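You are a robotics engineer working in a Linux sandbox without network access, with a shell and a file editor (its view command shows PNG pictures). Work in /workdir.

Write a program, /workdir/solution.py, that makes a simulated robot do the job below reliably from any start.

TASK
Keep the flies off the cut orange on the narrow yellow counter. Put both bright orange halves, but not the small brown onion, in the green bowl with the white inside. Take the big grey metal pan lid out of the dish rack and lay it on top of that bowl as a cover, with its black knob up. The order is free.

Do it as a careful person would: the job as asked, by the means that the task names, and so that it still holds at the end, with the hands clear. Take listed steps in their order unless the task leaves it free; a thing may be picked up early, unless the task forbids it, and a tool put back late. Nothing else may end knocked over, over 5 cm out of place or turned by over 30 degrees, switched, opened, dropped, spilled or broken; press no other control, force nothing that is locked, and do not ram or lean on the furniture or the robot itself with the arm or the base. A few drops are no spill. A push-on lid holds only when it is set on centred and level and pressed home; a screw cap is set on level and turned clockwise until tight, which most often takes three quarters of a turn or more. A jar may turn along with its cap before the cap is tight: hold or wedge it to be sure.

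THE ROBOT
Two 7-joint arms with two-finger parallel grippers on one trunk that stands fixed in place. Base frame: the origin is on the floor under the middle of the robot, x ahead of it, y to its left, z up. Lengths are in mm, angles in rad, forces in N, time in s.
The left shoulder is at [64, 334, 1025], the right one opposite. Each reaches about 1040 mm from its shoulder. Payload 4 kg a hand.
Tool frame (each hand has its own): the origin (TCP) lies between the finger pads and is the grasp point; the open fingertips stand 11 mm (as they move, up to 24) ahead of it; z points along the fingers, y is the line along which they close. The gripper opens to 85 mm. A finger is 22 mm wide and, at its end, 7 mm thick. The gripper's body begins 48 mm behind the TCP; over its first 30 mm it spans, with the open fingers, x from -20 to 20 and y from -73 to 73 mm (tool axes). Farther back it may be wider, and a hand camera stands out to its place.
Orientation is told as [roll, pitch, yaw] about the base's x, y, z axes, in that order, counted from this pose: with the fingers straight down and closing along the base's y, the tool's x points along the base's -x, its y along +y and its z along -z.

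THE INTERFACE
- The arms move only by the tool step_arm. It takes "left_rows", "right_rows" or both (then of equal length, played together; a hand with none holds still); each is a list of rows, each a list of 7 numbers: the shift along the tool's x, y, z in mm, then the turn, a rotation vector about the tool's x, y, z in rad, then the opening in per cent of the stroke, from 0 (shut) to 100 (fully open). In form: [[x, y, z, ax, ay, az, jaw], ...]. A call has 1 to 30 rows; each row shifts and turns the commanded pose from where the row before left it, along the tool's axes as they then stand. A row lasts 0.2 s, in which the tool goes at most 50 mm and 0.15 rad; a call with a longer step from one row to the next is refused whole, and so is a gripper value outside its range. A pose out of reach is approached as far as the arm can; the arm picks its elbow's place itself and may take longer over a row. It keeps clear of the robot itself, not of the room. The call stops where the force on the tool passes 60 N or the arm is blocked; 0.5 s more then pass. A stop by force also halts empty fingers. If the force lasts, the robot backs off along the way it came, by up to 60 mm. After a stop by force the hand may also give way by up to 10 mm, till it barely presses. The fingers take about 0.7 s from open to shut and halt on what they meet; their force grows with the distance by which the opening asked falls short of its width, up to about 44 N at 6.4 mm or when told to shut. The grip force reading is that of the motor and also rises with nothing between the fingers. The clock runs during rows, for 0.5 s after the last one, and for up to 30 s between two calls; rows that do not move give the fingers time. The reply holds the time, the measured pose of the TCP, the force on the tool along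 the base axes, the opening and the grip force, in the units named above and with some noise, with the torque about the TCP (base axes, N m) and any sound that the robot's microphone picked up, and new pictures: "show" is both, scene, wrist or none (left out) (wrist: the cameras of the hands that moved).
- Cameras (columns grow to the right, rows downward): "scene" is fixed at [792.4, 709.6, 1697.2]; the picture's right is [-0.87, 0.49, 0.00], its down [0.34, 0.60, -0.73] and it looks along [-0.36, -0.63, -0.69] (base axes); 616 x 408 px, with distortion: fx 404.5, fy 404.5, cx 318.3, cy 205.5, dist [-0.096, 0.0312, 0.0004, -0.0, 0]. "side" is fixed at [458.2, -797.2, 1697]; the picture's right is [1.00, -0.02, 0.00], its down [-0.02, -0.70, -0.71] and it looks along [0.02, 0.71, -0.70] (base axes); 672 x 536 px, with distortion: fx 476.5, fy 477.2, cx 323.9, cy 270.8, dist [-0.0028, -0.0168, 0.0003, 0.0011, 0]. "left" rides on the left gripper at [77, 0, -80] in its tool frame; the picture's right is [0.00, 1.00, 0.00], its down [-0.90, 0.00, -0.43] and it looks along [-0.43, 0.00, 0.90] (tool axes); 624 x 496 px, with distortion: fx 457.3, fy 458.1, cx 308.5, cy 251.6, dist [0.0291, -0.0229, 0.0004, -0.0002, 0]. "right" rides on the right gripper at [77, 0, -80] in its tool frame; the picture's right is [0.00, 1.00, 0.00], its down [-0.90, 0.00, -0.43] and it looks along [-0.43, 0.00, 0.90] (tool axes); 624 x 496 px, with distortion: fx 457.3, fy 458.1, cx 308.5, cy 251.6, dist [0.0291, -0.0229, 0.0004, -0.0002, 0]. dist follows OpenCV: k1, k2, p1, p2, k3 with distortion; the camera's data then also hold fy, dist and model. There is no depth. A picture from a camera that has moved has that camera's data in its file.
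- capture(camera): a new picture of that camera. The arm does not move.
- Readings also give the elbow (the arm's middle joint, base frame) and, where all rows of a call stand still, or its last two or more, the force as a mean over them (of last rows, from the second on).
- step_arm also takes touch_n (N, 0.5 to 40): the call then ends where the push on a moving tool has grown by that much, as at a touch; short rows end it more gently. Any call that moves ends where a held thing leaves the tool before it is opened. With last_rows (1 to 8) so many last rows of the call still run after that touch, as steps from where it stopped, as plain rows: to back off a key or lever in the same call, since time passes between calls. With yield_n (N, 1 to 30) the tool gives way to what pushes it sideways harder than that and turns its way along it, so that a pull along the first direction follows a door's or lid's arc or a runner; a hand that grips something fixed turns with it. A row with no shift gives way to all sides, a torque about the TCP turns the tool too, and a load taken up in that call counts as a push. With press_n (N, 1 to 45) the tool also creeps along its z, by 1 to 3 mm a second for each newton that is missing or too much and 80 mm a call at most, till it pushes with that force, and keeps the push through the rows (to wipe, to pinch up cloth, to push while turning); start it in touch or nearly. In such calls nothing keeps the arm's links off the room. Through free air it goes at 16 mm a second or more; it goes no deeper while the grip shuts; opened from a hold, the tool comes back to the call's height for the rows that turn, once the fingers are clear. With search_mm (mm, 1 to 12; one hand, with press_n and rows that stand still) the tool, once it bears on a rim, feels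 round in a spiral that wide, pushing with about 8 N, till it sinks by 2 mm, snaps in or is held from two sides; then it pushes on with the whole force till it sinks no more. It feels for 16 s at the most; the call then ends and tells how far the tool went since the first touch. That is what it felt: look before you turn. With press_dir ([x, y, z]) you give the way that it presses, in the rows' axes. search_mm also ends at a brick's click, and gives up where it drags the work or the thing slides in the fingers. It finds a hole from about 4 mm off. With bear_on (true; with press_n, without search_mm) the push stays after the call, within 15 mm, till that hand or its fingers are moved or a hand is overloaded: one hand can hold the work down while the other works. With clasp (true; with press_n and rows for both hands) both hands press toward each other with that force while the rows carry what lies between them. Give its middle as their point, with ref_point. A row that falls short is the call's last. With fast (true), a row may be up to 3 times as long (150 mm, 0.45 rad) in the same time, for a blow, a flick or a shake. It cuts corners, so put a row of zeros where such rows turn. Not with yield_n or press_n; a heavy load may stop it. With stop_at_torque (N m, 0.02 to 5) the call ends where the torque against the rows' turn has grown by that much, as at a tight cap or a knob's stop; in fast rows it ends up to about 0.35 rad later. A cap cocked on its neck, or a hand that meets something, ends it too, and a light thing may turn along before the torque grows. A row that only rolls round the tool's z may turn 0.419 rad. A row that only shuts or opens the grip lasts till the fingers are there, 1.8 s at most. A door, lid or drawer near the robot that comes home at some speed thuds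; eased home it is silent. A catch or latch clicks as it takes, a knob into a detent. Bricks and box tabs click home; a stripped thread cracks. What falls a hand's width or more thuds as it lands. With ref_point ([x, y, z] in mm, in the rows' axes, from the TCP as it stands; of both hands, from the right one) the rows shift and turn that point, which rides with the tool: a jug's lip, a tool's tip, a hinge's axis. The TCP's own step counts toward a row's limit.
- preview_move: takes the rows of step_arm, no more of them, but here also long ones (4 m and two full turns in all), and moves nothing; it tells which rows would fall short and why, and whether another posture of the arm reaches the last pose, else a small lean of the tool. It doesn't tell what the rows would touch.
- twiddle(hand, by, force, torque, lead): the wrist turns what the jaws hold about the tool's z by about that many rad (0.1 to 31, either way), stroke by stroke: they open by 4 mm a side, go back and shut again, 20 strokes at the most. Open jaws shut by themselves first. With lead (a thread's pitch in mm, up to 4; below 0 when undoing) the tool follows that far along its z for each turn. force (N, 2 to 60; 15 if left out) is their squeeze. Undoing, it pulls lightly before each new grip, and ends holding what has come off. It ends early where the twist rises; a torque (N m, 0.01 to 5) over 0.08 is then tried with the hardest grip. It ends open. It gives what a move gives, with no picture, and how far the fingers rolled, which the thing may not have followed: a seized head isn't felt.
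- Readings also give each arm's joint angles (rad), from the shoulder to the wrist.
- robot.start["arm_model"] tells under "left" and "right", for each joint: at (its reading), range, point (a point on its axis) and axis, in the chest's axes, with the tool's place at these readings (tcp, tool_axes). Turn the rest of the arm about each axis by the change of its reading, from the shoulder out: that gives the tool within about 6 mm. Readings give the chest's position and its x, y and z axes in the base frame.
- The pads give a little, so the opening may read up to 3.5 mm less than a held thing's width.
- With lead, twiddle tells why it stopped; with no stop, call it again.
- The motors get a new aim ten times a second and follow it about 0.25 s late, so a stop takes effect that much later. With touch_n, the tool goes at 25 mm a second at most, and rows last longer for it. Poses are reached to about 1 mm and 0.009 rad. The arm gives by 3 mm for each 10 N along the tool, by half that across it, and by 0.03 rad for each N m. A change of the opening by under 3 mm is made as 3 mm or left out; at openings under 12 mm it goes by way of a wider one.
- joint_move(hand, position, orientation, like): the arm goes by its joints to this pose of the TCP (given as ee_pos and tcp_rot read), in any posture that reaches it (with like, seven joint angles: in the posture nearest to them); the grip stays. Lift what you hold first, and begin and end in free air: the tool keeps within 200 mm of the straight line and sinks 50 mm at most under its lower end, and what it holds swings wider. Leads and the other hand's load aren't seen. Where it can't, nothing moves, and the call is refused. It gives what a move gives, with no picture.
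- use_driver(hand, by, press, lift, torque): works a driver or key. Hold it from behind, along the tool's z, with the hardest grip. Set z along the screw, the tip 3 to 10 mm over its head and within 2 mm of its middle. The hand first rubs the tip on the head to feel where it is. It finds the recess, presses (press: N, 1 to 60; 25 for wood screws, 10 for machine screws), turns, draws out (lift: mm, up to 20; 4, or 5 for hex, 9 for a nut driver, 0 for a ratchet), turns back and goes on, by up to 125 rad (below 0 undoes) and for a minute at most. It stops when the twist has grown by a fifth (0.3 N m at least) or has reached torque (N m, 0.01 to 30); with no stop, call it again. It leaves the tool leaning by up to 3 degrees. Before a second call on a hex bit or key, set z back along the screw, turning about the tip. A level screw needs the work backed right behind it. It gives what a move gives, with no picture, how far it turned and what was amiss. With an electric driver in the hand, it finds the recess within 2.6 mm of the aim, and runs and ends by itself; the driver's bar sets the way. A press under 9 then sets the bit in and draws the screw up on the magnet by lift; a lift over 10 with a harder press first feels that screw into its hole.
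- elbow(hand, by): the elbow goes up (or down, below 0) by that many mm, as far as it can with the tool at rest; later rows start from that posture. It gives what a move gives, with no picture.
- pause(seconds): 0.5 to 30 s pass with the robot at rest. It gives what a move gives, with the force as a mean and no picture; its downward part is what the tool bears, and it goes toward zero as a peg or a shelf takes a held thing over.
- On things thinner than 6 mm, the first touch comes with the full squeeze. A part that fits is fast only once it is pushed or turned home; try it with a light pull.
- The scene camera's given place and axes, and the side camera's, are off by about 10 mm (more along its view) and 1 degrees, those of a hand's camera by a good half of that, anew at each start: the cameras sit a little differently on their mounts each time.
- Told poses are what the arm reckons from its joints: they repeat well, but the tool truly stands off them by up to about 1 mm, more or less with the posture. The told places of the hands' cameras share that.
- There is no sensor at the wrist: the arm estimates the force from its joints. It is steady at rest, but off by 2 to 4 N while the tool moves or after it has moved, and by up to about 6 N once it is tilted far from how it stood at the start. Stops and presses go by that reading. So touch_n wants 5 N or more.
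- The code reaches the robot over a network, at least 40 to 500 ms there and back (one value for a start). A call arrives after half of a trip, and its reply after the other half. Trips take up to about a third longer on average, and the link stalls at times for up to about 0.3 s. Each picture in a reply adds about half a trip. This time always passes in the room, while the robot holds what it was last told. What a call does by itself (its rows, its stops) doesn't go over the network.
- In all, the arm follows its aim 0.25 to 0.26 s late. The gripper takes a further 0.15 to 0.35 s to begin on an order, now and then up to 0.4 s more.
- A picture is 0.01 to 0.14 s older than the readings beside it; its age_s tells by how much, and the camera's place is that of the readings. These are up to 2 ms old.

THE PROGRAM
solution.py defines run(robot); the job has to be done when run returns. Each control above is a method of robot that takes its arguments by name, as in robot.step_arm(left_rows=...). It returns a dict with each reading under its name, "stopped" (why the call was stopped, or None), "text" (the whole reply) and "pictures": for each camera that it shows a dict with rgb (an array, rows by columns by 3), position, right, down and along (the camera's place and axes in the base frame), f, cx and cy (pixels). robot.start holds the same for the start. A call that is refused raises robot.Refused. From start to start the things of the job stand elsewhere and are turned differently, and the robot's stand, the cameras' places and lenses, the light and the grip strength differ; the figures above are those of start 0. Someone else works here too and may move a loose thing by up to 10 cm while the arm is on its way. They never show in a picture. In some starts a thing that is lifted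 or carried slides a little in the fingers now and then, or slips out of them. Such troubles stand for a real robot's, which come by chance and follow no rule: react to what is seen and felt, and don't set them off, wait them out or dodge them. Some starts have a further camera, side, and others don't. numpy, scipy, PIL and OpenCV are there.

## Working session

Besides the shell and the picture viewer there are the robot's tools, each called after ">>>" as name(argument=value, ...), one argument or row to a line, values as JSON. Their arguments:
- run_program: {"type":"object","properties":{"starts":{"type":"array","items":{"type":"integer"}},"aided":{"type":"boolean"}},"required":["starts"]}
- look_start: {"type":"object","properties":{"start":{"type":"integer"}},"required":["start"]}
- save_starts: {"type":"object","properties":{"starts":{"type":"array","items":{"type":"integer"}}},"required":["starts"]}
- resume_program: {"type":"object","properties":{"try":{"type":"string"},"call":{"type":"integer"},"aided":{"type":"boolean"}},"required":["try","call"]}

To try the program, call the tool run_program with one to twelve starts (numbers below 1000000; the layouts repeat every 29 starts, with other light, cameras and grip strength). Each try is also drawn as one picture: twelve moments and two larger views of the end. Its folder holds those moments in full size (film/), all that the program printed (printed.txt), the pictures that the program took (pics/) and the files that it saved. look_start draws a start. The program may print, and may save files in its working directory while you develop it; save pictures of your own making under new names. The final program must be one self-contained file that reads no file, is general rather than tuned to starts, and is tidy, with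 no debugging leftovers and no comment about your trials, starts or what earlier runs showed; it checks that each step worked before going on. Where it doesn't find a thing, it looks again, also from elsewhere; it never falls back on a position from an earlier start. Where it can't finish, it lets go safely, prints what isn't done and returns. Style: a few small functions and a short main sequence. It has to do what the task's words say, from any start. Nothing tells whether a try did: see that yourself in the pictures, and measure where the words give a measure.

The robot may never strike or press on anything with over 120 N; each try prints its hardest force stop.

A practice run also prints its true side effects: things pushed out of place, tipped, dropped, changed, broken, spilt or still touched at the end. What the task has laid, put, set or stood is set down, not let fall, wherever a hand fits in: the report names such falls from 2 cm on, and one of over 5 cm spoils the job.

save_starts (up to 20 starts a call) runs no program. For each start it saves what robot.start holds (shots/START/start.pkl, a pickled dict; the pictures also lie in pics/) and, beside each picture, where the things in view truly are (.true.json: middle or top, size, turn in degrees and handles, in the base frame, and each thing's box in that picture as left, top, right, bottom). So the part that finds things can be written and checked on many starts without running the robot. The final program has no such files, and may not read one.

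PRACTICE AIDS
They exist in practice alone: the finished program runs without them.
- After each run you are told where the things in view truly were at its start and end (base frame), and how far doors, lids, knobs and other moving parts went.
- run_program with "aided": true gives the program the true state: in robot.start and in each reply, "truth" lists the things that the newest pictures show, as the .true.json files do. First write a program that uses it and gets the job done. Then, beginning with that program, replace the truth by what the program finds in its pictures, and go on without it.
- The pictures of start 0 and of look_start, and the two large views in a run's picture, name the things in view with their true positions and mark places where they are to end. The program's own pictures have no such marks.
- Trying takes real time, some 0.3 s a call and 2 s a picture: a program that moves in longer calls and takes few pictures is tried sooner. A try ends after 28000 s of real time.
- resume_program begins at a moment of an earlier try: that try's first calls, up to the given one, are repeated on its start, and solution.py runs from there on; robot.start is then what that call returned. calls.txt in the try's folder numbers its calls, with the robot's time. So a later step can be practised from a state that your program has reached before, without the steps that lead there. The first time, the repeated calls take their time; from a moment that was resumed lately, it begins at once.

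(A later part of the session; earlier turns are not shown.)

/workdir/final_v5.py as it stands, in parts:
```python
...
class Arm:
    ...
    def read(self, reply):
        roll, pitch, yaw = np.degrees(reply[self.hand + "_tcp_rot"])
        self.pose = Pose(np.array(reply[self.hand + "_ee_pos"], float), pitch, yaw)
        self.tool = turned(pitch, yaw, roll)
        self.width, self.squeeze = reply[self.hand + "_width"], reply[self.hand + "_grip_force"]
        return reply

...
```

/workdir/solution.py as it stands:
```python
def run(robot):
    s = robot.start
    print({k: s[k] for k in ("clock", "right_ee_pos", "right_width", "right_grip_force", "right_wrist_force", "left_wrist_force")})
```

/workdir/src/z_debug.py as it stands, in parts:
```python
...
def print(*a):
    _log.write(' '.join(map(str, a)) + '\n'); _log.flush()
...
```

>>> resume_program(
  try="034_start87004",
  call=40,
)

```text
start 87004: the program ran to its end; ended at 94 s after 0 calls; force stops 0; side effects: orange half broken; orange half is still touched; picture: runs/039_start87004/film.png
truly, at the start (base frame, mm): orange half middle [513.0, -237.0, 914.0], turned -87.0 degrees; enamel bowl middle [570.0, -93.0, 925.0], turned 177.0 degrees; orange half middle [517.0, -384.0, 914.0], turned -27.0 degrees; pan lid middle [605.0, 415.0, 1030.0], turned 180.0 degrees; left hutch door middle [726.0, -353.0, 1199.0], slid to 0.0 (shut 0.0, open 500.0); salad bowl middle [705.0, 195.0, 1002.0], turned 0.0 degrees; onion middle [563.0, -511.0, 921.0], turned 0.0 degrees; dish soap bottle middle [735.0, 38.0, 1026.0], turned 0.0 degrees; mixing bowl middle [705.0, 195.0, 962.0], turned 0.0 degrees
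truly, at the end (base frame, mm): orange half middle [570.0, -274.0, 914.0], turned 91.0 degrees; enamel bowl middle [570.0, -93.0, 925.0], turned 177.0 degrees; orange half middle [517.0, -384.0, 914.0], turned -27.0 degrees; pan lid middle [605.0, 415.0, 1030.0], turned 180.0 degrees; counter drawer middle [644.0, -298.0, 751.0], slid to 45.0 (shut 0.0, open 312.0); onion middle [563.0, -511.0, 921.0], turned 0.0 degrees; left hutch door middle [726.0, -353.0, 1199.0], slid to 0.0 (shut 0.0, open 500.0); dish soap bottle middle [735.0, 38.0, 1026.0], turned 0.0 degrees; salad bowl middle [705.0, 195.0, 1002.0], turned 0.0 degrees; mixing bowl middle [705.0, 195.0, 962.0], turned 0.0 degrees; dish rack middle [765.0, 320.0, 953.0], turned 0.0 degrees
truly, parts that move: left hutch door slides from 0 (shut) to 500 (open) mm: 0 at the start, 0 to 0 on the way, 0 at the end; counter drawer slides from 0 (shut) to 312 (open) mm: 45 at the start, 45 to 45 on the way, 45 at the end; right hutch door slides from 0 (shut) to 500 (open) mm: 0 at the start, 0 to 0 on the way, 0 at the end
{'clock': 93.4, 'right_ee_pos': [570.8, -275.9, 935.7], 'right_width': 65.9, 'right_grip_force': 3.2, 'right_wrist_force': [1.1, -0.5, 1.8], 'left_wrist_force': [1.0, 0.7, 0.3]}
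```

>>> resume_program(
  try="034_start87004",
  call=20,
)

```text
start 87004: the program ran to its end; ended at 59 s after 0 calls; force stops 0; side effects: orange half is still touched; picture: runs/040_start87004/film.png
truly, at the start (base frame, mm): orange half middle [513.0, -237.0, 914.0], turned -87.0 degrees; enamel bowl middle [570.0, -93.0, 925.0], turned 177.0 degrees; orange half middle [517.0, -384.0, 914.0], turned -27.0 degrees; pan lid middle [605.0, 415.0, 1030.0], turned 180.0 degrees; left hutch door middle [726.0, -353.0, 1199.0], slid to 0.0 (shut 0.0, open 500.0); salad bowl middle [705.0, 195.0, 1002.0], turned 0.0 degrees; onion middle [563.0, -511.0, 921.0], turned 0.0 degrees; dish soap bottle middle [735.0, 38.0, 1026.0], turned 0.0 degrees; mixing bowl middle [705.0, 195.0, 962.0], turned 0.0 degrees
truly, at the end (base frame, mm): orange half middle [587.0, -297.0, 944.0], turned 69.0 degrees; enamel bowl middle [570.0, -93.0, 925.0], turned 177.0 degrees; orange half middle [517.0, -384.0, 914.0], turned -27.0 degrees; pan lid middle [605.0, 415.0, 1030.0], turned 180.0 degrees; counter drawer middle [644.0, -298.0, 751.0], slid to 45.0 (shut 0.0, open 312.0); onion middle [563.0, -511.0, 921.0], turned 0.0 degrees; left hutch door middle [726.0, -353.0, 1199.0], slid to 0.0 (shut 0.0, open 500.0); dish soap bottle middle [735.0, 38.0, 1026.0], turned 0.0 degrees; salad bowl middle [705.0, 195.0, 1002.0], turned 0.0 degrees; mixing bowl middle [705.0, 195.0, 962.0], turned 0.0 degrees; dish rack middle [765.0, 320.0, 953.0], turned 0.0 degrees
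truly, parts that move: left hutch door slides from 0 (shut) to 500 (open) mm: 0 at the start, 0 to 0 on the way, 0 at the end; counter drawer slides from 0 (shut) to 312 (open) mm: 45 at the start, 45 to 45 on the way, 45 at the end
{'clock': 59.3, 'right_ee_pos': [584.2, -293.7, 949.3], 'right_width': 64.1, 'right_grip_force': 11.5, 'right_wrist_force': [1.0, -2.1, -0.1], 'left_wrist_force': [0.3, 1.0, 1.4]}
```

```bash
cd /workdir && cp final_v5.py solution.py && cat > dentstat.py <<'E'
import re,glob,sys
import numpy as np
H=[]
for d in sorted(glob.glob('runs/*')):
    try: L=open(d+'/log.txt').read().split('\n')
    except OSError: continue
    phase=''; h=None
    for l in L:
        if l.startswith('=='): phase=l.split()[1][:4]; h=None
        m=re.match(r' r +(\d+)(t?) +\[(.*?)\] p(\S+) y(\S+) w(\S+)/(\d+) g(\S+) .* t(\d+) ?(.*)',l)
        if not m or phase not in('turn','put_'): continue
        if int(m[7])<72:
            if h is None: h=dict(run=d[5:].replace('start',''),phase=phase,pitch=float(m[4]),seq=[],slip=False); H.append(h)
            h['seq'].append((float(m[6]),int(m[7]),float(m[8]),m[1]=='3' and all(s[3] for s in h['seq'])))
            if 'left the tool' in m[10]: h['slip']=True
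        else: h=None
print(len(H),'holds in',len({h['run'] for h in H}),'tries', sorted({h['run'][:3] for h in H}))
f=lambda h:' '.join(f"{w}/{j}:{g}" for w,j,g,c in h['seq'][:5])+(' SLIP' if h['slip'] else '')
print('--- more than one closing step')
for h in H:
    if sum(s[3] for s in h['seq'])>1 and int(h['run'][:3])>=14: print(h['run'],h['phase'],int(h['pitch']),f(h))
print('--- one step, width fell > 0.7 mm')
for h in H:
    w=[s[0] for s in h['seq'] if s[2]>3]
    if sum(s[3] for s in h['seq'])==1 and w and w[0]-min(w)>0.7 and int(h['run'][:3])>=14: print(h['run'],h['phase'],int(h['pitch']),f(h))
for ph in('turn','put_'):
    A=np.array([h['seq'][0][:3] for h in H if h['phase']==ph and h['seq'][0][1]==64 and h['seq'][0][2]>2]); print(ph,len(A),'width',np.percentile(A[:,0],[0,10,50,90,100]),'squeeze',np.percentile(A[:,2],[0,10,50,90,100]))
E
python3 dentstat.py
```

```text
248 holds in 47 tries ['020', '023', '025', '027', '028', '030', '033']
--- more than one closing step
020_1 turn -42 66.7/64:11.8 65.5/61:17.3 65.5/61:16.7 65.5/61:17.2
020_1 turn -42 66.7/64:8.9 65.5/61:16.4 65.5/61:17.3 65.5/61:16.4
020_13 turn -35 67.3/64:11.6 65.9/61:19.1 65.9/61:19.3 65.9/61:19.2
020_13 put_ 0 67.6/64:11.7 66.3/61:18.3 66.3/61:17.6 66.3/61:18.0 66.3/61:17.9
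020_13 turn -42 67.3/64:10.6 66.3/61:18.7 65.9/61:18.6 65.9/61:18.1
020_26 turn -42 66.2/64:10.8 64.4/61:16.9 64.4/61:16.5 64.4/61:17.1
020_3 turn -42 67.2/64:9.0 66.0/61:16.7 66.0/61:17.1 66.0/61:16.7
020_3 turn -42 67.2/64:8.0 66.0/61:15.8 61.2/61:0.0 SLIP
020_3 turn -42 67.2/64:9.0 66.0/61:16.9 64.5/61:12.4 64.8/61:11.8
020_5 turn -42 66.3/64:10.5 64.7/61:18.9 64.7/61:18.0 64.7/61:18.5
020_5 turn -42 66.3/64:11.8 64.4/61:15.4 64.4/61:15.2 64.4/61:15.8
020_6 turn -42 67.5/64:11.8 65.6/61:20.3 64.0/61:11.9 64.0/61:12.6
020_6 turn -42 67.5/64:10.0 66.0/61:18.5 66.0/61:17.8 66.0/61:18.0
023_10 turn -42 67.6/64:11.9 66.9/61:18.4 66.9/61:17.8 66.9/61:17.7
023_11 turn -42 67.3/64:8.6 65.9/61:16.0 65.9/61:16.0 65.9/61:15.3
023_11 turn -42 68.1/64:11.6 67.0/61:19.2 67.0/61:19.4 67.0/61:19.5
023_12 turn -42 66.2/64:11.0 64.8/61:17.5 64.8/61:18.0 64.8/61:17.7
023_12 turn -42 67.0/64:10.6 65.1/61:18.4 65.1/61:18.2 65.1/61:18.2
023_12 put_ 0 67.0/64:11.3 65.1/61:18.1 64.8/61:16.8 64.8/61:16.7 65.1/61:16.3
023_14 turn -42 67.3/64:11.2 65.9/61:19.1 65.9/61:18.8 65.9/61:18.8
023_14 put_ 0 67.7/64:12.0 66.2/61:19.1 66.2/61:18.7 66.2/61:19.4 66.2/61:18.9
023_14 turn -42 67.3/64:11.0 65.9/61:18.6 65.9/61:19.6 65.9/61:18.5
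023_16 turn -42 67.2/64:11.7 66.4/61:17.2 60.8/61:0.0 SLIP
023_19 turn -35 67.7/64:9.2 66.6/61:15.4 61.2/61:0.0 SLIP
023_19 turn -42 68.0/64:10.8 66.6/61:18.4 65.6/61:13.6 65.6/61:13.8
023_19 put_ 0 68.0/64:10.8 66.6/61:18.3 66.3/61:17.8 66.3/61:17.6 66.3/61:17.7
023_19 turn -42 67.7/64:8.9 66.3/61:14.9 66.3/61:15.1 66.3/61:14.8
023_8 put_ 0 67.3/64:10.5 66.0/61:18.5 66.0/61:17.6 66.0/61:18.2 66.0/61:18.5
025_20 turn -35 67.6/64:10.8 66.5/61:17.0 66.5/61:17.6 66.5/61:17.6
025_20 put_ 0 68.1/64:10.9 67.2/61:17.7 66.7/61:16.2 66.7/61:16.3 66.7/61:16.7
025_20 turn -42 67.6/64:9.8 66.5/61:17.3 66.5/61:17.3 66.5/61:16.9
025_21 put_ 0 64.6/64:2.8 58.9/61:0.3 SLIP
025_23 turn -42 66.5/64:8.4 64.8/61:18.0 64.8/61:18.1 64.8/61:18.4
025_23 turn -42 66.8/64:11.4 65.5/61:20.8 65.5/61:21.1 65.5/61:21.2
025_24 turn -42 66.7/64:10.7 65.7/61:18.0 65.7/61:18.3 65.7/61:18.0
025_24 put_ 0 67.3/64:11.4 65.7/61:17.7 64.7/61:16.5 64.7/61:15.7 64.7/61:16.4
025_24 turn -42 66.3/64:10.4 65.7/61:15.8 60.1/61:0.0 SLIP
025_24 turn -42 66.7/64:10.5 65.3/61:15.5 59.7/61:0.0 SLIP
025_24 turn -42 66.3/64:10.4 65.7/61:16.1 65.7/61:15.8 65.7/61:16.4
025_25 turn -35 67.2/64:10.3 66.0/61:18.3 66.0/61:18.2 66.0/61:18.9
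025_25 turn -42 67.2/64:9.8 66.0/61:18.7 66.0/61:18.9 66.0/61:17.8
025_27 turn -42 67.6/64:9.5 66.4/61:15.5 66.4/61:15.2 66.4/61:15.4
025_27 turn -42 67.6/64:9.5 66.8/61:15.1 66.8/61:15.7 66.8/61:15.4
025_27 put_ 0 67.6/64:11.2 66.8/61:14.9 66.8/61:15.2 66.8/61:15.2 66.4/61:14.3
025_29 turn -42 67.1/64:11.1 66.4/61:17.7 66.4/61:17.1 66.4/61:17.2
025_29 turn -42 66.9/64:8.5 65.6/61:16.0 65.6/61:16.1 65.6/61:16.0
025_44 turn -42 67.2/64:9.1 66.0/61:18.4 66.0/61:18.4 66.0/61:18.0
025_44 turn -42 67.2/64:9.4 66.4/61:18.6 66.0/61:18.7 66.0/61:18.6
025_57 turn -42 66.7/64:11.2 65.5/61:20.1 60.1/61:0.0 SLIP
027_637 turn -42 66.8/64:10.2 65.7/61:19.6 65.7/61:18.7 65.7/61:19.3
028_1402 turn -42 67.2/64:10.3 65.9/61:19.0 65.9/61:18.4 65.9/61:19.4
028_1503 turn -42 67.6/64:11.2 66.5/61:20.5 60.4/61:0.0 SLIP
028_1503 turn -42 67.6/64:10.8 66.5/61:17.6 65.2/61:13.8 65.2/61:13.3
028_1604 turn -35 67.6/64:9.7 66.1/61:16.1 66.1/61:15.8 66.1/61:15.7
028_1604 turn -42 66.9/64:8.5 65.7/61:15.4 65.7/61:15.3 65.7/61:15.5
028_1705 turn -42 67.6/64:10.2 66.0/61:21.1 66.0/61:19.9 66.0/61:20.8
028_1806 turn -42 67.2/64:11.3 65.9/61:17.5 63.6/61:6.5 63.6/61:6.1
028_1806 put_ 0 68.5/64:11.5 65.9/61:16.7 65.9/61:17.0 65.9/61:16.2 65.9/61:16.3
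028_1806 turn -42 67.6/64:10.5 65.5/61:18.2 65.5/61:18.0 65.5/61:18.0
028_1806 put_ 0 67.6/64:11.7 66.4/61:18.8 60.1/61:0.0 SLIP
028_1806 put_ 0 67.6/64:10.1 65.9/61:18.6 65.5/61:17.8 65.5/61:17.6 65.9/61:17.8
030_3062 turn -42 67.6/64:11.0 66.4/61:21.4 66.4/61:21.8 66.4/61:21.2
030_3216 turn -42 68.0/64:11.4 66.9/61:21.0 66.0/61:17.2 66.0/61:17.1
030_3216 turn -42 66.9/64:8.5 65.6/61:13.9 65.6/61:13.3 65.6/61:13.9
033_58181 turn -42 66.7/64:11.3 65.9/61:15.8 65.9/61:15.6 65.9/61:16.0
033_58212 turn -35 67.7/64:10.8 66.2/61:19.2 66.2/61:18.3 66.2/61:19.0
033_58212 turn -42 67.7/64:10.7 66.2/61:18.5 66.2/61:19.0 66.2/61:19.0
033_65 turn -42 67.2/64:10.0 66.3/61:16.4 64.8/61:11.7 64.8/61:12.1
033_67 turn -35 67.7/64:10.8 66.8/61:15.1 66.8/61:15.6 66.8/61:15.4
033_67 turn -42 67.2/64:10.3 66.4/61:17.1 66.4/61:16.4 66.4/61:16.2
--- one step, width fell > 0.7 mm
023_10 put_ 0 69.2/64:17.5 68.8/64:17.0 68.4/64:16.0 68.8/64:16.7
023_19 put_ 0 69.4/64:13.3 68.7/64:13.0 68.7/64:13.5 68.7/64:13.2
023_9 turn -35 66.9/64:12.3 66.0/64:8.2 66.0/64:9.4
025_25 put_ 0 68.0/64:12.1 67.2/64:14.1 67.2/64:13.3 67.2/64:13.8
025_57 turn -42 67.1/64:12.3 66.3/64:9.6 66.3/64:9.0
027_637 put_ 0 67.6/64:15.6 66.8/64:12.1 66.8/64:12.3 67.2/64:13.0
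028_1301 turn -42 67.1/64:14.1 65.9/64:10.3 65.9/64:10.2
028_1402 put_ -14 68.7/64:17.2 68.5/64:16.6 68.5/64:16.4 68.0/64:13.9
028_1503 turn -42 68.0/64:12.2 67.2/64:9.2 67.2/64:8.8
028_1503 put_ -14 68.4/64:12.2 67.2/64:12.5 67.2/64:12.8 67.2/64:13.2
030_3062 turn -42 67.6/64:14.1 66.0/64:6.1 66.0/64:6.6
030_3246 put_ 14 68.8/64:18.9 68.0/64:15.9 68.0/64:14.9 68.0/64:15.7
turn 124 width [66.2  66.7  67.25 68.1  69.2 ] squeeze [ 8.    9.43 12.3  15.27 19.4 ]
put_ 114 width [64.6  67.53 68.35 69.17 69.4 ] squeeze [ 2.8  12.03 15.3  18.47 22.1 ]
```

```bash
cd /workdir && cmp solution.py final_v5.py && echo same; ls; ls runs | tail -30; cat src/d_task.py
```

```text
same
__pycache__
base.py
cal.py
cand_v3.py
cand_v4.py
cand_v5.py
dentstat.py
dump.py
final_v1.py
final_v2.py
final_v3.py
final_v5.py
fruitbench.py
fruitbench2.py
grips.py
gripstat.py
kin.py
lay.py
lf.sh
lg.sh
ll.sh
log.txt
mk.sh
mont.py
mp.py
opt.py
opt2.py
peek.png
peek2.png
peek3.png
peek4.png
pics
rimbench.pkl
rimbench.py
rimbench2.py
rimfalse.png
rimset.pkl
rimset.py
rimvis.png
rimvis.py
runs
shots
slips.py
sm.sh
solution.py
src
src_bak1
start0
t1.py
t10.py
t11.py
t12.py
t13.py
t14.py
t2.py
t3.py
t4.py
t5.py
t6.py
t7.py
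t8.py
t9.py
tv.py
tv2.py
tv3.py
v
wall_84766.png
wallset.pkl
wallset.py
walltest.py
walltest2.py
wallvis.png
wallvis.py
032_start58150
032_start58181
032_start58212
032_start58243
032_start58273
032_start58303
032_start58336
032_start58369
033_start58181
033_start58212
033_start65
033_start67
034_start87004
034_start87007
034_start87038
034_start87047
034_start87103
034_start87136
034_start87167
034_start87198
034_start87229
034_start87259
034_start87296
034_start87327
035_start87004
036_start87004
037_start87004
038_start87004
039_start87004
040_start87004


# ---------------------------------------------------------------- the orange

SURVEY = [Pose(np.array([505.0, -130.0, 1170.0]), 0, 0), Pose(np.array([510.0, -370.0, 1170.0]), 0, -28),
          Pose(np.array([490.0, -600.0, 1160.0]), -4, -55)]
WIDER_SURVEY = [Pose(np.array([450.0, 0.0, 1150.0]), 0, 15), Pose(np.array([520.0, -250.0, 1130.0]), 0, -15),
                Pose(np.array([520.0, -490.0, 1130.0]), 0, -45), Pose(np.array([490.0, -720.0, 1130.0]), -15, -70)]
HOLD = 67.0
TIPS_IN = 14.0
MOST_PITCH = 65.0


def halves(scene, in_bowl):
    found = [fruit for fruit in scene.fruit
             if fruit.kind == "half" and fruit.seen > 0.8 and (apart(fruit.centre, scene.bowl) < BOWL_R) == in_bowl]
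    return sorted(found, key=lambda half: apart(half.centre, scene.bowl))


def survey(arm):
    """Looks along the counter, and again from elsewhere if the bowl or a half is missing."""
    views, scene = [], None
    for poses in (SURVEY, WIDER_SURVEY):
        views += arm.look_from(poses[::-1] if arm.pose.pos[1] < poses[1].pos[1] else poses)
        bowl, arm.peel = find_bowl(views), arm.peel or find_peel(views)
        if bowl is not None and arm.peel:
            scene = Scene(bowl, [], *find_counter(views), arm.peel)
            scene = scene._replace(fruit=find_fruit(views, scene))
            arm.lane = (scene.front + scene.back) / 2
            if sum(fruit.kind == "half" and fruit.seen > 0.9 for fruit in scene.fruit) == 2:
                break
    if scene is None:
        raise Trouble("the bowl or the orange was not found")
    return scene


def grip_at(half, pitch, yaw):
    """The pose that takes a half across the width of its cut face."""
    tool = turned(pitch, yaw)
    if tilt(half) < 60:
        return Pose(half.centre - 2 * heading(yaw) - tool @ [11 if pitch else 0, 0, tip_ahead(HOLD)], pitch, yaw)
    return Pose(half.centre + tool[:, 2] * (TIPS_IN - tip_ahead(HOLD)), pitch, yaw)


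def look_again(arm, half, scene):
    """How far a close look puts the half from where it was seen. A slanting look tells only the sideways part."""
    again = min(find_fruit([arm.look()], scene), key=lambda fruit: apart(fruit.centre, half.centre), default=None)
    if again is None or apart(again.centre, half.centre) > 24:
        raise Trouble("the half is no longer where it was seen")
    moved = at_height(again.centre - half.centre, 0)
    if again.kind != "half" or abs(tilt(again) - tilt(half)) > 20:
        return 0 * moved
    return moved if arm.pose.pitch > -15 else arm.tool[:, 1] * (moved @ arm.tool[:, 1])


def take(arm, half, grips, scene):
    """Closes the fingers on a half, in the best of these grips. Returns its centre in the tool's axes."""
    def above(pose):
        return shifted(backed(pose, 60), 50 * UP)

    def failures(pose):
        return sum(apart(pose.pos, old.pos) < 15 and abs(pose.pitch - old.pitch) < 5
                   and heading(pose.yaw) @ heading(old.yaw) > 0.95 for old in arm.tried)

    things = obstacles(scene, but=half)[apart(half.centre, scene.bowl) < BOWL_R:]
    poses = [(cost, grip_at(half, pitch, yaw)) for cost, pitch, yaw in grips]
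    grip = best_pose(arm, [(cost + 10 * failures(pose), pose) for cost, pose in poses], things, scene.back, above)
    arm.tried.append(grip)
    arm.move(*arm.route(above(grip)), backed(grip, 60))
    moved = look_again(arm, half, scene)
    if arm.feel_to(shifted(grip, moved)) > 10:
        raise Trouble("the fingers met something on the way to the half")
    for width in (64, 61, 58):
        arm.set_jaws(width)
        if arm.squeeze > 12 or arm.squeeze < 2:
            break
    if not arm.holds():
        raise Trouble("the fingers closed on nothing")
    arm.taken_at, arm.tried = arm.pose, []
    return arm.tool.T @ (half.centre + moved - arm.pose.pos)


def past_onion(arm, held, goal, scene):
    """Poses that lead the held half behind the onion, not over it, if it is in the way and the hand has room there."""
    for onion in (fruit.centre for fruit in scene.fruit if fruit.kind == "onion"):
        before, after = arm.pose.pos[1] - onion[1], goal.pos[1] - onion[1]
        poses = [arm.pose._replace(pos=onion + [75, y, 40] - arm.tool @ held) for y in np.clip([before, after], -55, 55)]
        if before * after < 0 and clearance(poses[0], [], scene.back) > 8 and arm.reaches(poses):
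            return poses
    return []


def carry(arm, held, goal, things, detour=()):
    """Brings the held half to goal, or over it, as low as leaves room for it and the hand all the way."""
    shape = np.vstack([HAND, [*held, HALF_R]])
    for z in max(arm.taken_at.pos[2] + 20, goal.pos[2]) + np.arange(0, 101, 10):
        way = [raised(pose, z) for pose in (arm.pose, *detour)]
        way += arm.route(raised(goal, z), way[-1])
        if all(clearance(pose, things, np.inf, shape) > 12 for pose in arm.steps(way, 15, 10)):
            break
    arm.move(*way, step=20)
    if not arm.holds():
        raise Trouble("the half slipped out")


def square_grip(half, yaw, cost):
    """Cost, pitch and yaw of a grip square to a cut face that is about level. One leaning toward a finger would tip."""
    axis = half.axis if tilt(half) < 171 else -UP
    pitch = np.clip(-np.degrees(np.arcsin(axis @ heading(yaw))), -14, 14)
    return cost + 50 * abs(axis @ heading(yaw + 90)), pitch, yaw


def turning_grips(half, scene):
    """Triples of cost, pitch and yaw from which the hand can swing a half toward cut side up."""
    in_bowl = apart(half.centre, scene.bowl) < BOWL_R
    if 25 < tilt(half) < 155:
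        return [(abs(off) - pitch / 5, pitch, bearing(half.axis) + off)
                for pitch in ((0,) if in_bowl else (0, -30)) for off in (0, -10, 10, -20, 20)]
    if in_bowl:
        return [square_grip(half, yaw, abs((half.centre - scene.bowl) @ heading(yaw + 90)) * 2) for yaw in range(0, 360, 10)]
    return [(pitch / 2, pitch, yaw) for pitch in ((-42, -35) if tilt(half) < 90 else (-25,)) for yaw in range(0, 360, 10)]


def turn_over(arm, half, scene):
    """Swings a half toward cut side up and lets go of it on a free spot, where it rolls onto its dome."""
    held = take(arm, half, turning_grips(half, scene), scene)
    lean = np.degrees(np.arctan2(half.axis @ heading(arm.pose.yaw), -half.axis[2]))
    pitch = min(MOST_PITCH, arm.pose.pitch + (lean if tilt(half) > 90 else 180))
    things, options = obstacles(scene, but=half), []
    for y in half.centre[1] + np.arange(-400, 401, 25):
        rest = np.array([arm.lane + 5, y, COUNTER + HALF_R + 2])
        crossed = sum((top[1] - y) * (top[1] - half.centre[1]) < 0 for top, _ in things)
        far = max(apart(rest, SHOULDER[arm.hand]) - 590, 0) + max(y - max(scene.bowl[1], -150), 0) * 5
        for yaw in range(0, 360, 15):
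            face = rest - heading(yaw) * (30 if tilt(half) < 90 else 0)
            room = min(apart(spot, top) - radius - HALF_R for top, radius in things for spot in (rest, face))
            options.append((apart(rest, half.centre) / 30 + max(35 - room, 0) * 2 + far / 5 + 5 * crossed,
                            Pose(face - turned(pitch, yaw) @ held, pitch, yaw)))
    goal = best_pose(arm, options, things, scene.back, lambda pose: shifted(pose, 30 * UP))
    carry(arm, held, shifted(goal, 18 * UP), things, past_onion(arm, held, goal, scene))
    arm.feel_to(goal)
    let_go(arm, OPEN)
    draw_back(arm)


def places_in_bowl(scene):
    """Triples of cost, yaw and the cut face's place as from the rim's middle, for the next half."""
    for first in halves(scene, in_bowl=True):
        way = bearing(scene.bowl - first.centre)
        return [(cost, way + turn, 31 * heading(way) + (COUNTER + 57 - RIM) * UP)
                for cost, turn in ((0, 0), (2, 180), (8, -15), (8, 15))]
    reach = scene.bowl - SHOULDER["right"]
    return [(max(np.linalg.norm(reach) + 31 * abs(unit(reach) @ heading(yaw)) - 640, 0), yaw,
             25 * heading(yaw) + (COUNTER + 46 - RIM) * UP) for yaw in range(0, 360, 10)]


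def put_in_bowl(arm, half, scene):
    """Sets a half in cut side up: the first to one side, the second opposite, over the first one's edge."""
    def above(pose):
        return raised(pose, RIM + 55)

    def best_place(bowl, held):
        options = [(cost, Pose(bowl + place - turned(0, yaw) @ held, 0, yaw)) for cost, yaw, place in places_in_bowl(scene)]
        return best_pose(arm, options, [], scene.back, above)

    bowl = scene.bowl
    planned = best_place(bowl, np.zeros(3)).yaw
    held = take(arm, half, [square_grip(half, planned + turn, abs(turn) / 10) for turn in range(-180, 180, 10)], scene)
    for _ in range(4):
        goal = best_place(bowl, held)
        carry(arm, held, above(goal), [])
        seen = find_bowl([arm.look()])
        if seen is None:
            seen = find_bowl(arm.look_from([shifted(arm.pose, 90 * UP - 60 * AHEAD)]))
        if seen is None:
            break
        if apart(seen, bowl) < 10:
            goal = shifted(goal, (seen - bowl) / 2)
            arm.move(above(goal), shifted(goal, 30 * UP), step=15)
            arm.feel_to(goal)
            let_go(arm, 77)
            return draw_back(arm)
        bowl = seen
    raise Trouble("the bowl is no longer where it was seen")


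def fill_bowl(arm, redo=False):
    """Works till both halves lie low in the bowl, and returns the scene then. With redo it empties the bowl first."""
    for _ in range(24):
        try:
            scene = survey(arm)
            inside, outside = halves(scene, in_bowl=True), halves(scene, in_bowl=False)
            top = max(inside, key=lambda half: half.centre[2], default=None)
            redo = top is not None and (redo or top.centre[2] > RIM + 8 or (len(inside) == 1 and tilt(top) < 120))
            if redo:
                turn_over(arm, top, scene)
            elif len(inside) >= 2:
                return scene
            elif not outside:
                raise Trouble("a half was not found")
            elif tilt(outside[0]) > 155 and apart(outside[0].centre, SHOULDER[arm.hand]) < 660:
                put_in_bowl(arm, outside[0], scene)
            else:
                turn_over(arm, outside[0], scene)
        except Trouble as trouble:
            print("Trying again:", trouble)
            recover(arm, 95 * UP)
    raise Trouble("the halves are not both in the bowl")


# ---------------------------------------------------------------- the lid

RACK_AXIS = np.array([-np.cos(np.radians(15)), 0.0, -np.sin(np.radians(15))])
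RACK_VIEWS = [Pose(np.array([450.0, y, 1100.0]), -40, -8) for y in (385.0, 440.0, 495.0)]
LID_LIFT = np.array([-40.0, 0.0, 150.0])
# This deep in the hand, the fingertips bear on the lid and keep it from swinging about the knob.
KNOB_IN_HAND = np.array([3.5, 0.0, 6.0])
# The knob rests on the rack's top wire, so the fingers reach in over that wire and push the lid off it.
OVER_WIRE = np.array([8.0, 0.0, -1.0])


def knob_pose(knob, pitch, yaw):
    return Pose(knob - turned(pitch, yaw) @ KNOB_IN_HAND, pitch, yaw)


def level_pose(knob):
    """The left hand's pose on the knob of a lid that lies level."""
    return knob_pose(knob, 62, bearing(knob - SHOULDER["left"]) + 205)


def knob_in_rack(arm):
    """The knob of the lid standing in the rack, or None."""
    arm.home()
    views = arm.look_from(RACK_VIEWS)
    knob = find_knob(views, np.array([610.0, 430.0, 1030.0]), RACK_AXIS, (200, 70, 80))
    if knob is None:
        views = arm.look_from([shifted(pose, [40, 0, -20]) for pose in RACK_VIEWS])
        knob = find_knob(views, np.array([630.0, 430.0, 1030.0]), RACK_AXIS, (250, 90, 100))
    if knob is None:
        return None
    views = arm.look_from([Pose(knob + [-70, y, 30], -40, -5) for y in (45, -30)])
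    return find_knob(views, knob, RACK_AXIS, (20, 20, 24))


def level_knob(arm, near, reach):
    """The knob of a lid that lies about level, within reach of this place; or None."""
    pose = raised(backed(level_pose(near), 20 + reach), RIM + 80 + reach)
    views = arm.look_from([shifted(pose, side * turned(pose.pitch, pose.yaw)[:, 1]) for side in (-35, 35)])
    return find_knob(views, near, UP, (reach, reach, 48), least=0.32) if len(views) == 2 else None


def take_lid(arm, left_at):
    """Takes the lid by its knob, from where it left the hand or else from the rack, and lifts it."""
    knob = None if left_at is None else level_knob(arm, at_height(left_at, RIM + 15), 110)
    if knob is not None:
        grip = level_pose(knob + 2 * UP)
    elif (knob := knob_in_rack(arm)) is not None:
        grip, arm.lane = knob_pose(knob + OVER_WIRE, -40, 0), knob[0] - 70
    else:
        raise Trouble("the lid's knob was not found")
    arm.jaws = 50
    arm.move(*arm.route(backed(grip, 80)), backed(grip, 45), step=20)
    if arm.feel_to(grip) > 8:
        raise Trouble("the fingers met something on the way to the knob")
    arm.set_jaws(0)
    if not 24 < arm.width < 31:
        raise Trouble("the fingers missed the knob")
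    arm.taken_at = grip
    arm.move(shifted(grip, LID_LIFT / 8), step=5)
    arm.move(shifted(grip, LID_LIFT), step=20)


def hold_aside(arm):
    """Holds the lid level and to the left, out of the other hand's way."""
    arm.move(raised(arm.pose, max(arm.pose.pos[2], RIM + 150)), step=15)
    arm.travel(level_pose(np.array([arm.lane + 15, 300.0, RIM + 205])), step=25)


def watch(arm, scene):
    """Takes the right hand to where its camera sees the bowl from low down."""
    for way in (60, 50, 70, 40, 80, 30, 90):
        pose = Pose(scene.bowl - 210 * heading(way) + 35 * UP, -50, way)
        poses = arm.route(shifted(pose, 60 * UP)) + [pose]
        if arm.reaches(poses):
            return arm.move(*poses)
    raise Trouble("no place to watch the bowl from is in reach")


def lower_lid(left, right, scene):
    """Lowers the lid onto the bowl while the right hand's camera watches; it presses a half that stands up level."""
    def over(height):
        return level_pose(np.array([min(scene.bowl[0], scene.back + 33 - LID_R), scene.bowl[1], RIM + KNOB_HEIGHT + height]))

    def check():
        seen = find_wall(right.look(), scene)
        if seen is None or apart(seen, scene.bowl) > 20:
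            raise Trouble("the bowl is no longer where it was seen")

    left.travel(over(100), step=25)
    check()
    left.move(over(35), step=15)
    check()
    left.feel_to(over(-10), 10)
    if left.holds() and left.pose.pos[2] > over(3).pos[2]:
        left.feel_to(over(-22), 22)
    check()
    print('   rest height', (left.pose.pos - over(0).pos).round(1)) if DEBUG else 0


def lid_gap(left, right, scene):
    """Checks that the lid lies over the middle of the bowl, and tells how far above the rim it rests."""
    knob, bowl = level_knob(left, scene.bowl + KNOB_HEIGHT * UP, 40), find_wall(right.look(), scene)
    if knob is None or bowl is None or apart(knob, bowl) > 28 or knob[2] < RIM + KNOB_HEIGHT - 12:
        raise Trouble("the lid does not lie over the bowl")
    return knob[2] - RIM - KNOB_HEIGHT


def cover(left, right, scene):
    """Works till the lid lies level on the filled bowl."""
    left_at, too_high = None, False
    for attempt in range(5):
        try:
            if not attempt:
                watch(right, scene)
            if not (left.taken_at and left.holds()):
                take_lid(left, left_at)
            left_at = left.pose.pos
            hold_aside(left)
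            if attempt:
                scene, too_high = fill_bowl(right, too_high), False
                watch(right, scene)
            lower_lid(left, right, scene)
            left_at = left.pose.pos
            let_go(left, 52, rise=7)
            too_high = lid_gap(left, right, scene) > 5
            if too_high:
                raise Trouble("the lid rests on the orange")
            return
        except Trouble as trouble:
            print("Trying again:", trouble)
            if not (left.taken_at and left.holds()):
                left_at = left.pose.pos if left.taken_at else left_at
                let_go(left, OPEN)
    if left.taken_at:
        hold_aside(left)
    raise Trouble("the lid is not on the bowl")


def run(robot):
    left, right = Arm(robot, "left"), Arm(robot, "right")
    try:
        left.home()
        right.home()
        cover(left, right, fill_bowl(right))
        print("Done: both halves are in the bowl, under the lid.")
    except (Trouble, robot.Refused) as trouble:
        print("Not done:", trouble)
    recover(left, LID_LIFT)
    recover(right, 95 * UP)
```

```bash
cd /workdir && cat src/a_head.py src/c_motion.py; d=$(ls -d runs/034_start87004* | head -1); echo $d; head -60 $d/calls.txt | cut -c1-220; cat $d/printed.txt
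```

```text
"""Turn both orange halves cut side up, nest them in the green bowl and cover it with the pan lid.

Two halves lying on their cut faces stand higher than the bowl's rim, so each is turned over first.
Lengths are in mm, angles in degrees, places in the base frame.
"""
from collections import namedtuple

import cv2
import numpy as np
from scipy.ndimage import gaussian_filter, map_coordinates, maximum_filter
from scipy.optimize import least_squares
from scipy.spatial.transform import Rotation

COUNTER = 895.0
RIM = COUNTER + 61.0
BOWL_R, RIM_R = 75.0, 73.5
HALF_R, FLESH_R = 37.0, 33.0
ONION_R, ONION_HEIGHT = 28.0, 52.0
LID_R, KNOB_FACE_R, KNOB_HEIGHT = 125.0, 12.0, 40.0
OPEN = 85.0
CLIPPED = 0.96  # a brighter pixel may be overexposed, which falsifies its hue
AHEAD, LEFT, UP = np.eye(3)
SHOULDER = {"left": np.array([64.0, 334.0, 1025.0]), "right": np.array([64.0, -334.0, 1025.0])}

# With pitch 0 the fingers point down and the camera is behind them, as seen along the yaw.
# A pitch below 0 swings the fingers along the yaw, one above 0 against it.
Pose = namedtuple("Pose", "pos pitch yaw")
# A half's centre is that of its cut face, and its axis points from there to the top of its dome.
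Fruit = namedtuple("Fruit", "kind centre axis seen")
# front and back are the x of the counter's edges, and peel is the orange's hue in the pictures.
Scene = namedtuple("Scene", "bowl fruit front back peel")


class Trouble(Exception):
    """A step did not work."""


def turned(pitch, yaw, roll=0.0):
    return Rotation.from_euler("xyz", [roll, pitch, yaw], degrees=True).as_matrix() @ np.diag([-1.0, 1.0, -1.0])


def heading(degrees):
    return np.array([np.cos(np.radians(degrees)), np.sin(np.radians(degrees)), 0.0])


def bearing(vector):
    return float(np.degrees(np.arctan2(vector[1], vector[0])))


def unit(vectors):
    return vectors / np.linalg.norm(vectors, axis=-1, keepdims=True)


def at_height(point, z):
    return np.array([point[0], point[1], z])


def apart(p, q):
    return float(np.hypot(p[0] - q[0], p[1] - q[1]))


def tilt(half):
    """0 when it lies on its cut face, 180 when that face is up."""
    return float(np.degrees(np.arccos(np.clip(half.axis[2], -1, 1))))


def extent(ways, axis, radius, dome=True):
    """How far a half ball, or only its flat face, reaches from its centre along these directions."""
    lean = ways @ axis
    return radius * np.sqrt(1.000001 - (np.minimum(lean, 0) if dome else lean) ** 2)


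def tip_ahead(width):
    """How far the fingertips stand ahead of the TCP at this opening."""
    return np.sqrt(57.15 ** 2 - (width / 2 - 4.9) ** 2) - 32


def shifted(pose, by):
    return pose._replace(pos=pose.pos + by)


def raised(pose, z):
    return pose._replace(pos=at_height(pose.pos, z))


def backed(pose, by):
    """The pose drawn back along the fingers."""
    return shifted(pose, -by * turned(pose.pitch, pose.yaw)[:, 2])


# ---------------------------------------------------------------- moving

# The open hand as balls: x, y, z in the tool's axes, and the radius.
HAND = np.array([(x, side * y, z, r) for side in (-1, 1) for x, y, z, r in (
    (-6, 46, 6, 6), (6, 46, 6, 6), (0, 50, -8, 11), (0, 55, -24, 14), (0, 58, -48, 18), (0, 25, -68, 24),
    (58, 28, -135, 22))] + [(80, 0, -88, 17), (-47, 0, -85, 16), (-47, 0, -110, 16)]
    + [(0, 0, z, 42) for z in range(-110, -320, -40)], float)


class Arm:
    """One arm. lane is the x at which it has room to turn its hand around."""

    def __init__(self, robot, hand):
        self.robot, self.hand = robot, hand
        self.side = 1 if hand == "left" else -1
        self.jaws, self.lane = OPEN, 500.0
        self.mount = self.peel = self.taken_at = None
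        self.tried = []
        self.read(robot.start)

    def read(self, reply):
        roll, pitch, yaw = np.degrees(reply[self.hand + "_tcp_rot"])
        self.pose = Pose(np.array(reply[self.hand + "_ee_pos"], float), pitch, yaw)
        self.tool = turned(pitch, yaw, roll)
        self.width, self.squeeze = reply[self.hand + "_width"], reply[self.hand + "_grip_force"]
        return reply

    def holds(self):
        return self.squeeze > 3 and self.width > self.jaws + 1

    def twist(self, pose):
        """The yaw counted from the middle of the wrist's range, whose ends lie at plus and minus 180."""
        return (pose.yaw - bearing(pose.pos - SHOULDER[self.hand])) % 360 - 180

    def swing(self, start, goal):
        """The change of yaw from start to goal that stays within the wrist's range."""
        shoulder, plain = SHOULDER[self.hand], (goal.yaw - start.yaw + 180) % 360 - 180
        if abs(plain) < 5:
            return plain
        return self.twist(goal) - self.twist(start) + bearing(goal.pos - shoulder) - bearing(start.pos - shoulder)

    def route(self, goal, start=None):
        """The poses on the way to goal: a wide turn is made in the lane, with the fingers pointing down."""
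        start = start or self.pose
        if abs(self.swing(start, goal)) < 60:
            return [goal]
        middle = (start.pos + goal.pos) / 2
        middle[0] = min(middle[0], self.lane)
        ends = [Pose(middle, 0, end.yaw + bearing(middle - SHOULDER[self.hand]) - bearing(end.pos - SHOULDER[self.hand]))
                for end in (start, goal)]
        return ends + [goal]

    def steps(self, poses, step, turn):
        """The way through these poses, cut into steps of at most this length and turn."""
        for start, goal in zip(poses, poses[1:]):
            shift, angles = goal.pos - start.pos, np.array([goal.pitch - start.pitch, self.swing(start, goal)])
            count = int(max(np.linalg.norm(shift) / step, np.linalg.norm(angles) / turn)) + 1
            for share in np.arange(1, count + 1) / count:
                yield Pose(start.pos + shift * share, *([start.pitch, start.yaw] + angles * share))

    def rows(self, poses, step, turn):
        rows, pos, tool = [], self.pose.pos, self.tool
        for pose in self.steps([self.pose, *poses], step, turn):
            new = turned(pose.pitch, pose.yaw)
            turning = Rotation.from_matrix(tool.T @ new).as_rotvec()
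            rows.append([*(tool.T @ (pose.pos - pos)).tolist(), *turning.tolist(), self.jaws / OPEN * 100])
            pos, tool = pose.pos, new
        return rows

    def play(self, rows, **options):
        for first in range(0, len(rows), 30):
            reply = self.read(self.robot.step_arm(**{self.hand + "_rows": rows[first:first + 30]}, **options))
            if reply["stopped"]:
                return reply["stopped"]
        return None

    def reaches(self, poses):
        reply = self.robot.preview_move(**{self.hand + "_rows": self.rows(poses, 300, 35)})
        return not reply.get(self.hand + " hand would fall short")

    def move(self, *poses, step=35):
        stopped = self.play(self.rows(poses, step, 7.5))
        goal = poses[-1]
        askew = Rotation.from_matrix(self.tool.T @ turned(goal.pitch, goal.yaw)).magnitude()
        if stopped or np.linalg.norm(self.pose.pos - goal.pos) > 8 or askew > 0.1:
            raise Trouble(stopped or f"the {self.hand} hand fell short")

    def travel(self, goal, step=35):
        self.move(*self.route(goal), step=step)

    def feel_to(self, goal, force=8):
        """Moves slowly till it is there or touches something, and stops pushing. Tells how far it stayed short."""
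        touched = self.play(self.rows([goal], 5, 2), touch_n=force)
        short = self.pose.pos - goal.pos
        if not touched and np.linalg.norm(short) > 3:
            self.play(self.rows([shifted(self.pose, short)], 30, 5))
        return float(np.linalg.norm(short))

    def set_jaws(self, width):
        self.jaws = width
        self.play([[0, 0, 0, 0, 0, 0, width / OPEN * 100]] * 3)

    def home(self):
        """Goes to a posture in the middle of the joints' ranges."""
        try:
            self.read(self.robot.joint_move(hand=self.hand, position=[400.0, self.side * 334.0, 1200.0],
                                            orientation=[0.0, 0.0, -0.6], like=[0, 0.1, 0, 1.3, 0, 1.8, 2.55 * -self.side]))
        except self.robot.Refused as refusal:
            print("Going on from here:", refusal)

    def look(self):
        picture = self.robot.capture(camera=self.hand)["pictures"][self.hand]
        return View(picture, self.pose.pos, self.tool, self.width, np.zeros(4) if self.mount is None else self.mount)

    def look_from(self, poses):
        """Pictures from those of the poses that are in reach. The first lot also settles the camera's mount."""
        views = []
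        for pose in poses:
            if self.reaches(self.route(pose)):
                self.travel(pose, step=45)
                views.append(self.look())
        if not views:
            raise Trouble("no place to look from is in reach")
        if self.mount is None:
            self.mount = find_mount(views)
        return [view.mounted(self.mount) for view in views]


def obstacles(scene, but=None):
    """The things on the counter as upright cylinders: the middle of the top, and the radius."""
    things = [(scene.bowl, BOWL_R)]
    for fruit in scene.fruit:
        if fruit is not but:
            things.append((fruit.centre + UP * extent(UP, fruit.axis, HALF_R), HALF_R))
    return things


def clearance(pose, things, wall, shape=HAND):
    """The least gap between the hand and these things or the wall behind the counter."""
    balls = pose.pos + shape[:, :3] @ turned(pose.pitch, pose.yaw).T
    gaps = np.where(balls[:, 2] > COUNTER + 20, wall + 20, wall) - balls[:, 0]
    for top, radius in things:
        aside = np.linalg.norm(balls[:, :2] - top[:2], axis=1) - radius
        gaps = np.minimum(gaps, np.hypot(np.maximum(aside, 0), np.maximum(balls[:, 2] - top[2], 0)))
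    return (gaps - shape[:, 3]).min()


def best_pose(arm, options, things, wall, above):
    """Of these pairs of cost and pose, a cheap one that leaves room and is reached by way of above(pose)."""
    def worth(cost, pose):
        outward = abs(arm.twist(pose)) if pose.pitch < 0 else 180 - abs(arm.twist(pose))
        awkward = max(abs(arm.twist(pose)) - 155, 0) + (max(abs(outward - 115) - 25, 0) if abs(pose.pitch) > 15 else 0)
        room = min(clearance(backed(pose, by), things, wall) for by in (0, 30, 60))
        return min(room, 20) + 5 * min(room, 0) - cost - awkward - abs(arm.swing(arm.pose, pose)) / 40

    options = [(cost, pose) for cost, pose in options if abs(arm.twist(pose)) < 168]
    for _, pose in sorted(options, key=lambda option: -worth(*option))[:30]:
        if clearance(pose, things, wall) > -6 and arm.reaches(arm.route(above(pose)) + [pose]):
            return pose
    raise Trouble("no pose with room for the hand is in reach")


def let_go(arm, width, rise=0):
    """Opens the fingers, lifts them by rise and slides them off what they held."""
    arm.taken_at = None
    arm.set_jaws(width)
    arm.play(arm.rows([shifted(arm.pose, rise * UP), shifted(backed(arm.pose, 35), (rise + 10) * UP)], 8, 5))
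    arm.jaws = OPEN


def draw_back(arm):
    """Takes the empty hand up and toward the robot, with its fingers down."""
    clear = raised(backed(arm.pose, 20), max(arm.pose.pos[2] + 30, RIM + 50))
    upright = Pose(np.array([min(clear.pos[0] - 20, arm.lane), clear.pos[1], clear.pos[2] + 20]), 0, clear.yaw)
    arm.play(arm.rows([clear, upright], 25, 7.5))


def recover(arm, lift):
    """Sets down what the hand still holds where it was taken, coming from lift above that, and goes home."""
    if arm.taken_at and arm.holds():
        above = shifted(arm.taken_at, lift)
        try:
            arm.move(raised(arm.pose, max(arm.pose.pos[2], above.pos[2])), step=20)
            arm.travel(above, step=20)
            arm.feel_to(arm.taken_at)
        except Trouble as trouble:
            print("Setting it down here:", trouble)
            arm.feel_to(raised(arm.pose, COUNTER + 30))
    let_go(arm, OPEN)
    draw_back(arm)
    arm.home()
runs/034_start87004
1 15.2 s joint_move
2 21.7 s joint_move
3 21.9 s preview_move
4 24.0 s step_arm
5 24.2 s capture
6 24.5 s preview_move
7 27.2 s step_arm
8 27.4 s capture
9 27.7 s preview_move
10 29.6 s step_arm
11 29.8 s capture
12 31.6 s preview_move
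13 39.2 s step_arm
14 44.5 s step_arm
15 44.7 s capture
16 48.1 s step_arm
17 50.5 s step_arm
18 52.6 s step_arm
19 53.0 s preview_move
20 59.3 s step_arm
21 60.8 s step_arm
22 62.8 s step_arm
23 64.9 s step_arm
24 68.1 s step_arm
25 68.3 s preview_move
26 75.0 s step_arm
27 76.6 s step_arm
28 76.8 s capture
29 77.2 s preview_move
30 79.1 s step_arm
31 79.3 s capture
32 79.6 s preview_move
33 81.6 s step_arm
34 81.8 s capture
35 83.2 s preview_move
36 83.4 s preview_move
37 86.7 s step_arm
38 86.9 s capture
39 91.0 s step_arm
40 93.4 s step_arm
41 94.9 s step_arm
42 97.0 s step_arm
43 97.2 s preview_move
44 100.5 s step_arm
45 100.7 s capture
46 102.4 s step_arm
47 104.6 s step_arm
48 106.3 s step_arm
49 108.6 s step_arm
50 110.1 s step_arm
51 110.3 s preview_move
52 114.2 s step_arm
53 114.4 s capture
54 114.7 s preview_move
55 116.7 s step_arm
56 116.9 s capture
57 117.2 s preview_move
58 119.1 s step_arm
59 119.4 s capture
60 120.8 s preview_move
Done: both halves are in the bowl, under the lid.
```

```bash
cd /workdir && cat > solution.py <<'EOF'
def run(robot):
    s = robot.start
    for k in ("right_ee_pos", "right_tcp_rot", "right_wrist_force", "right_width", "right_grip_force", "stopped"):
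        print(k, s.get(k))
EOF
```

```text
(no output)
```

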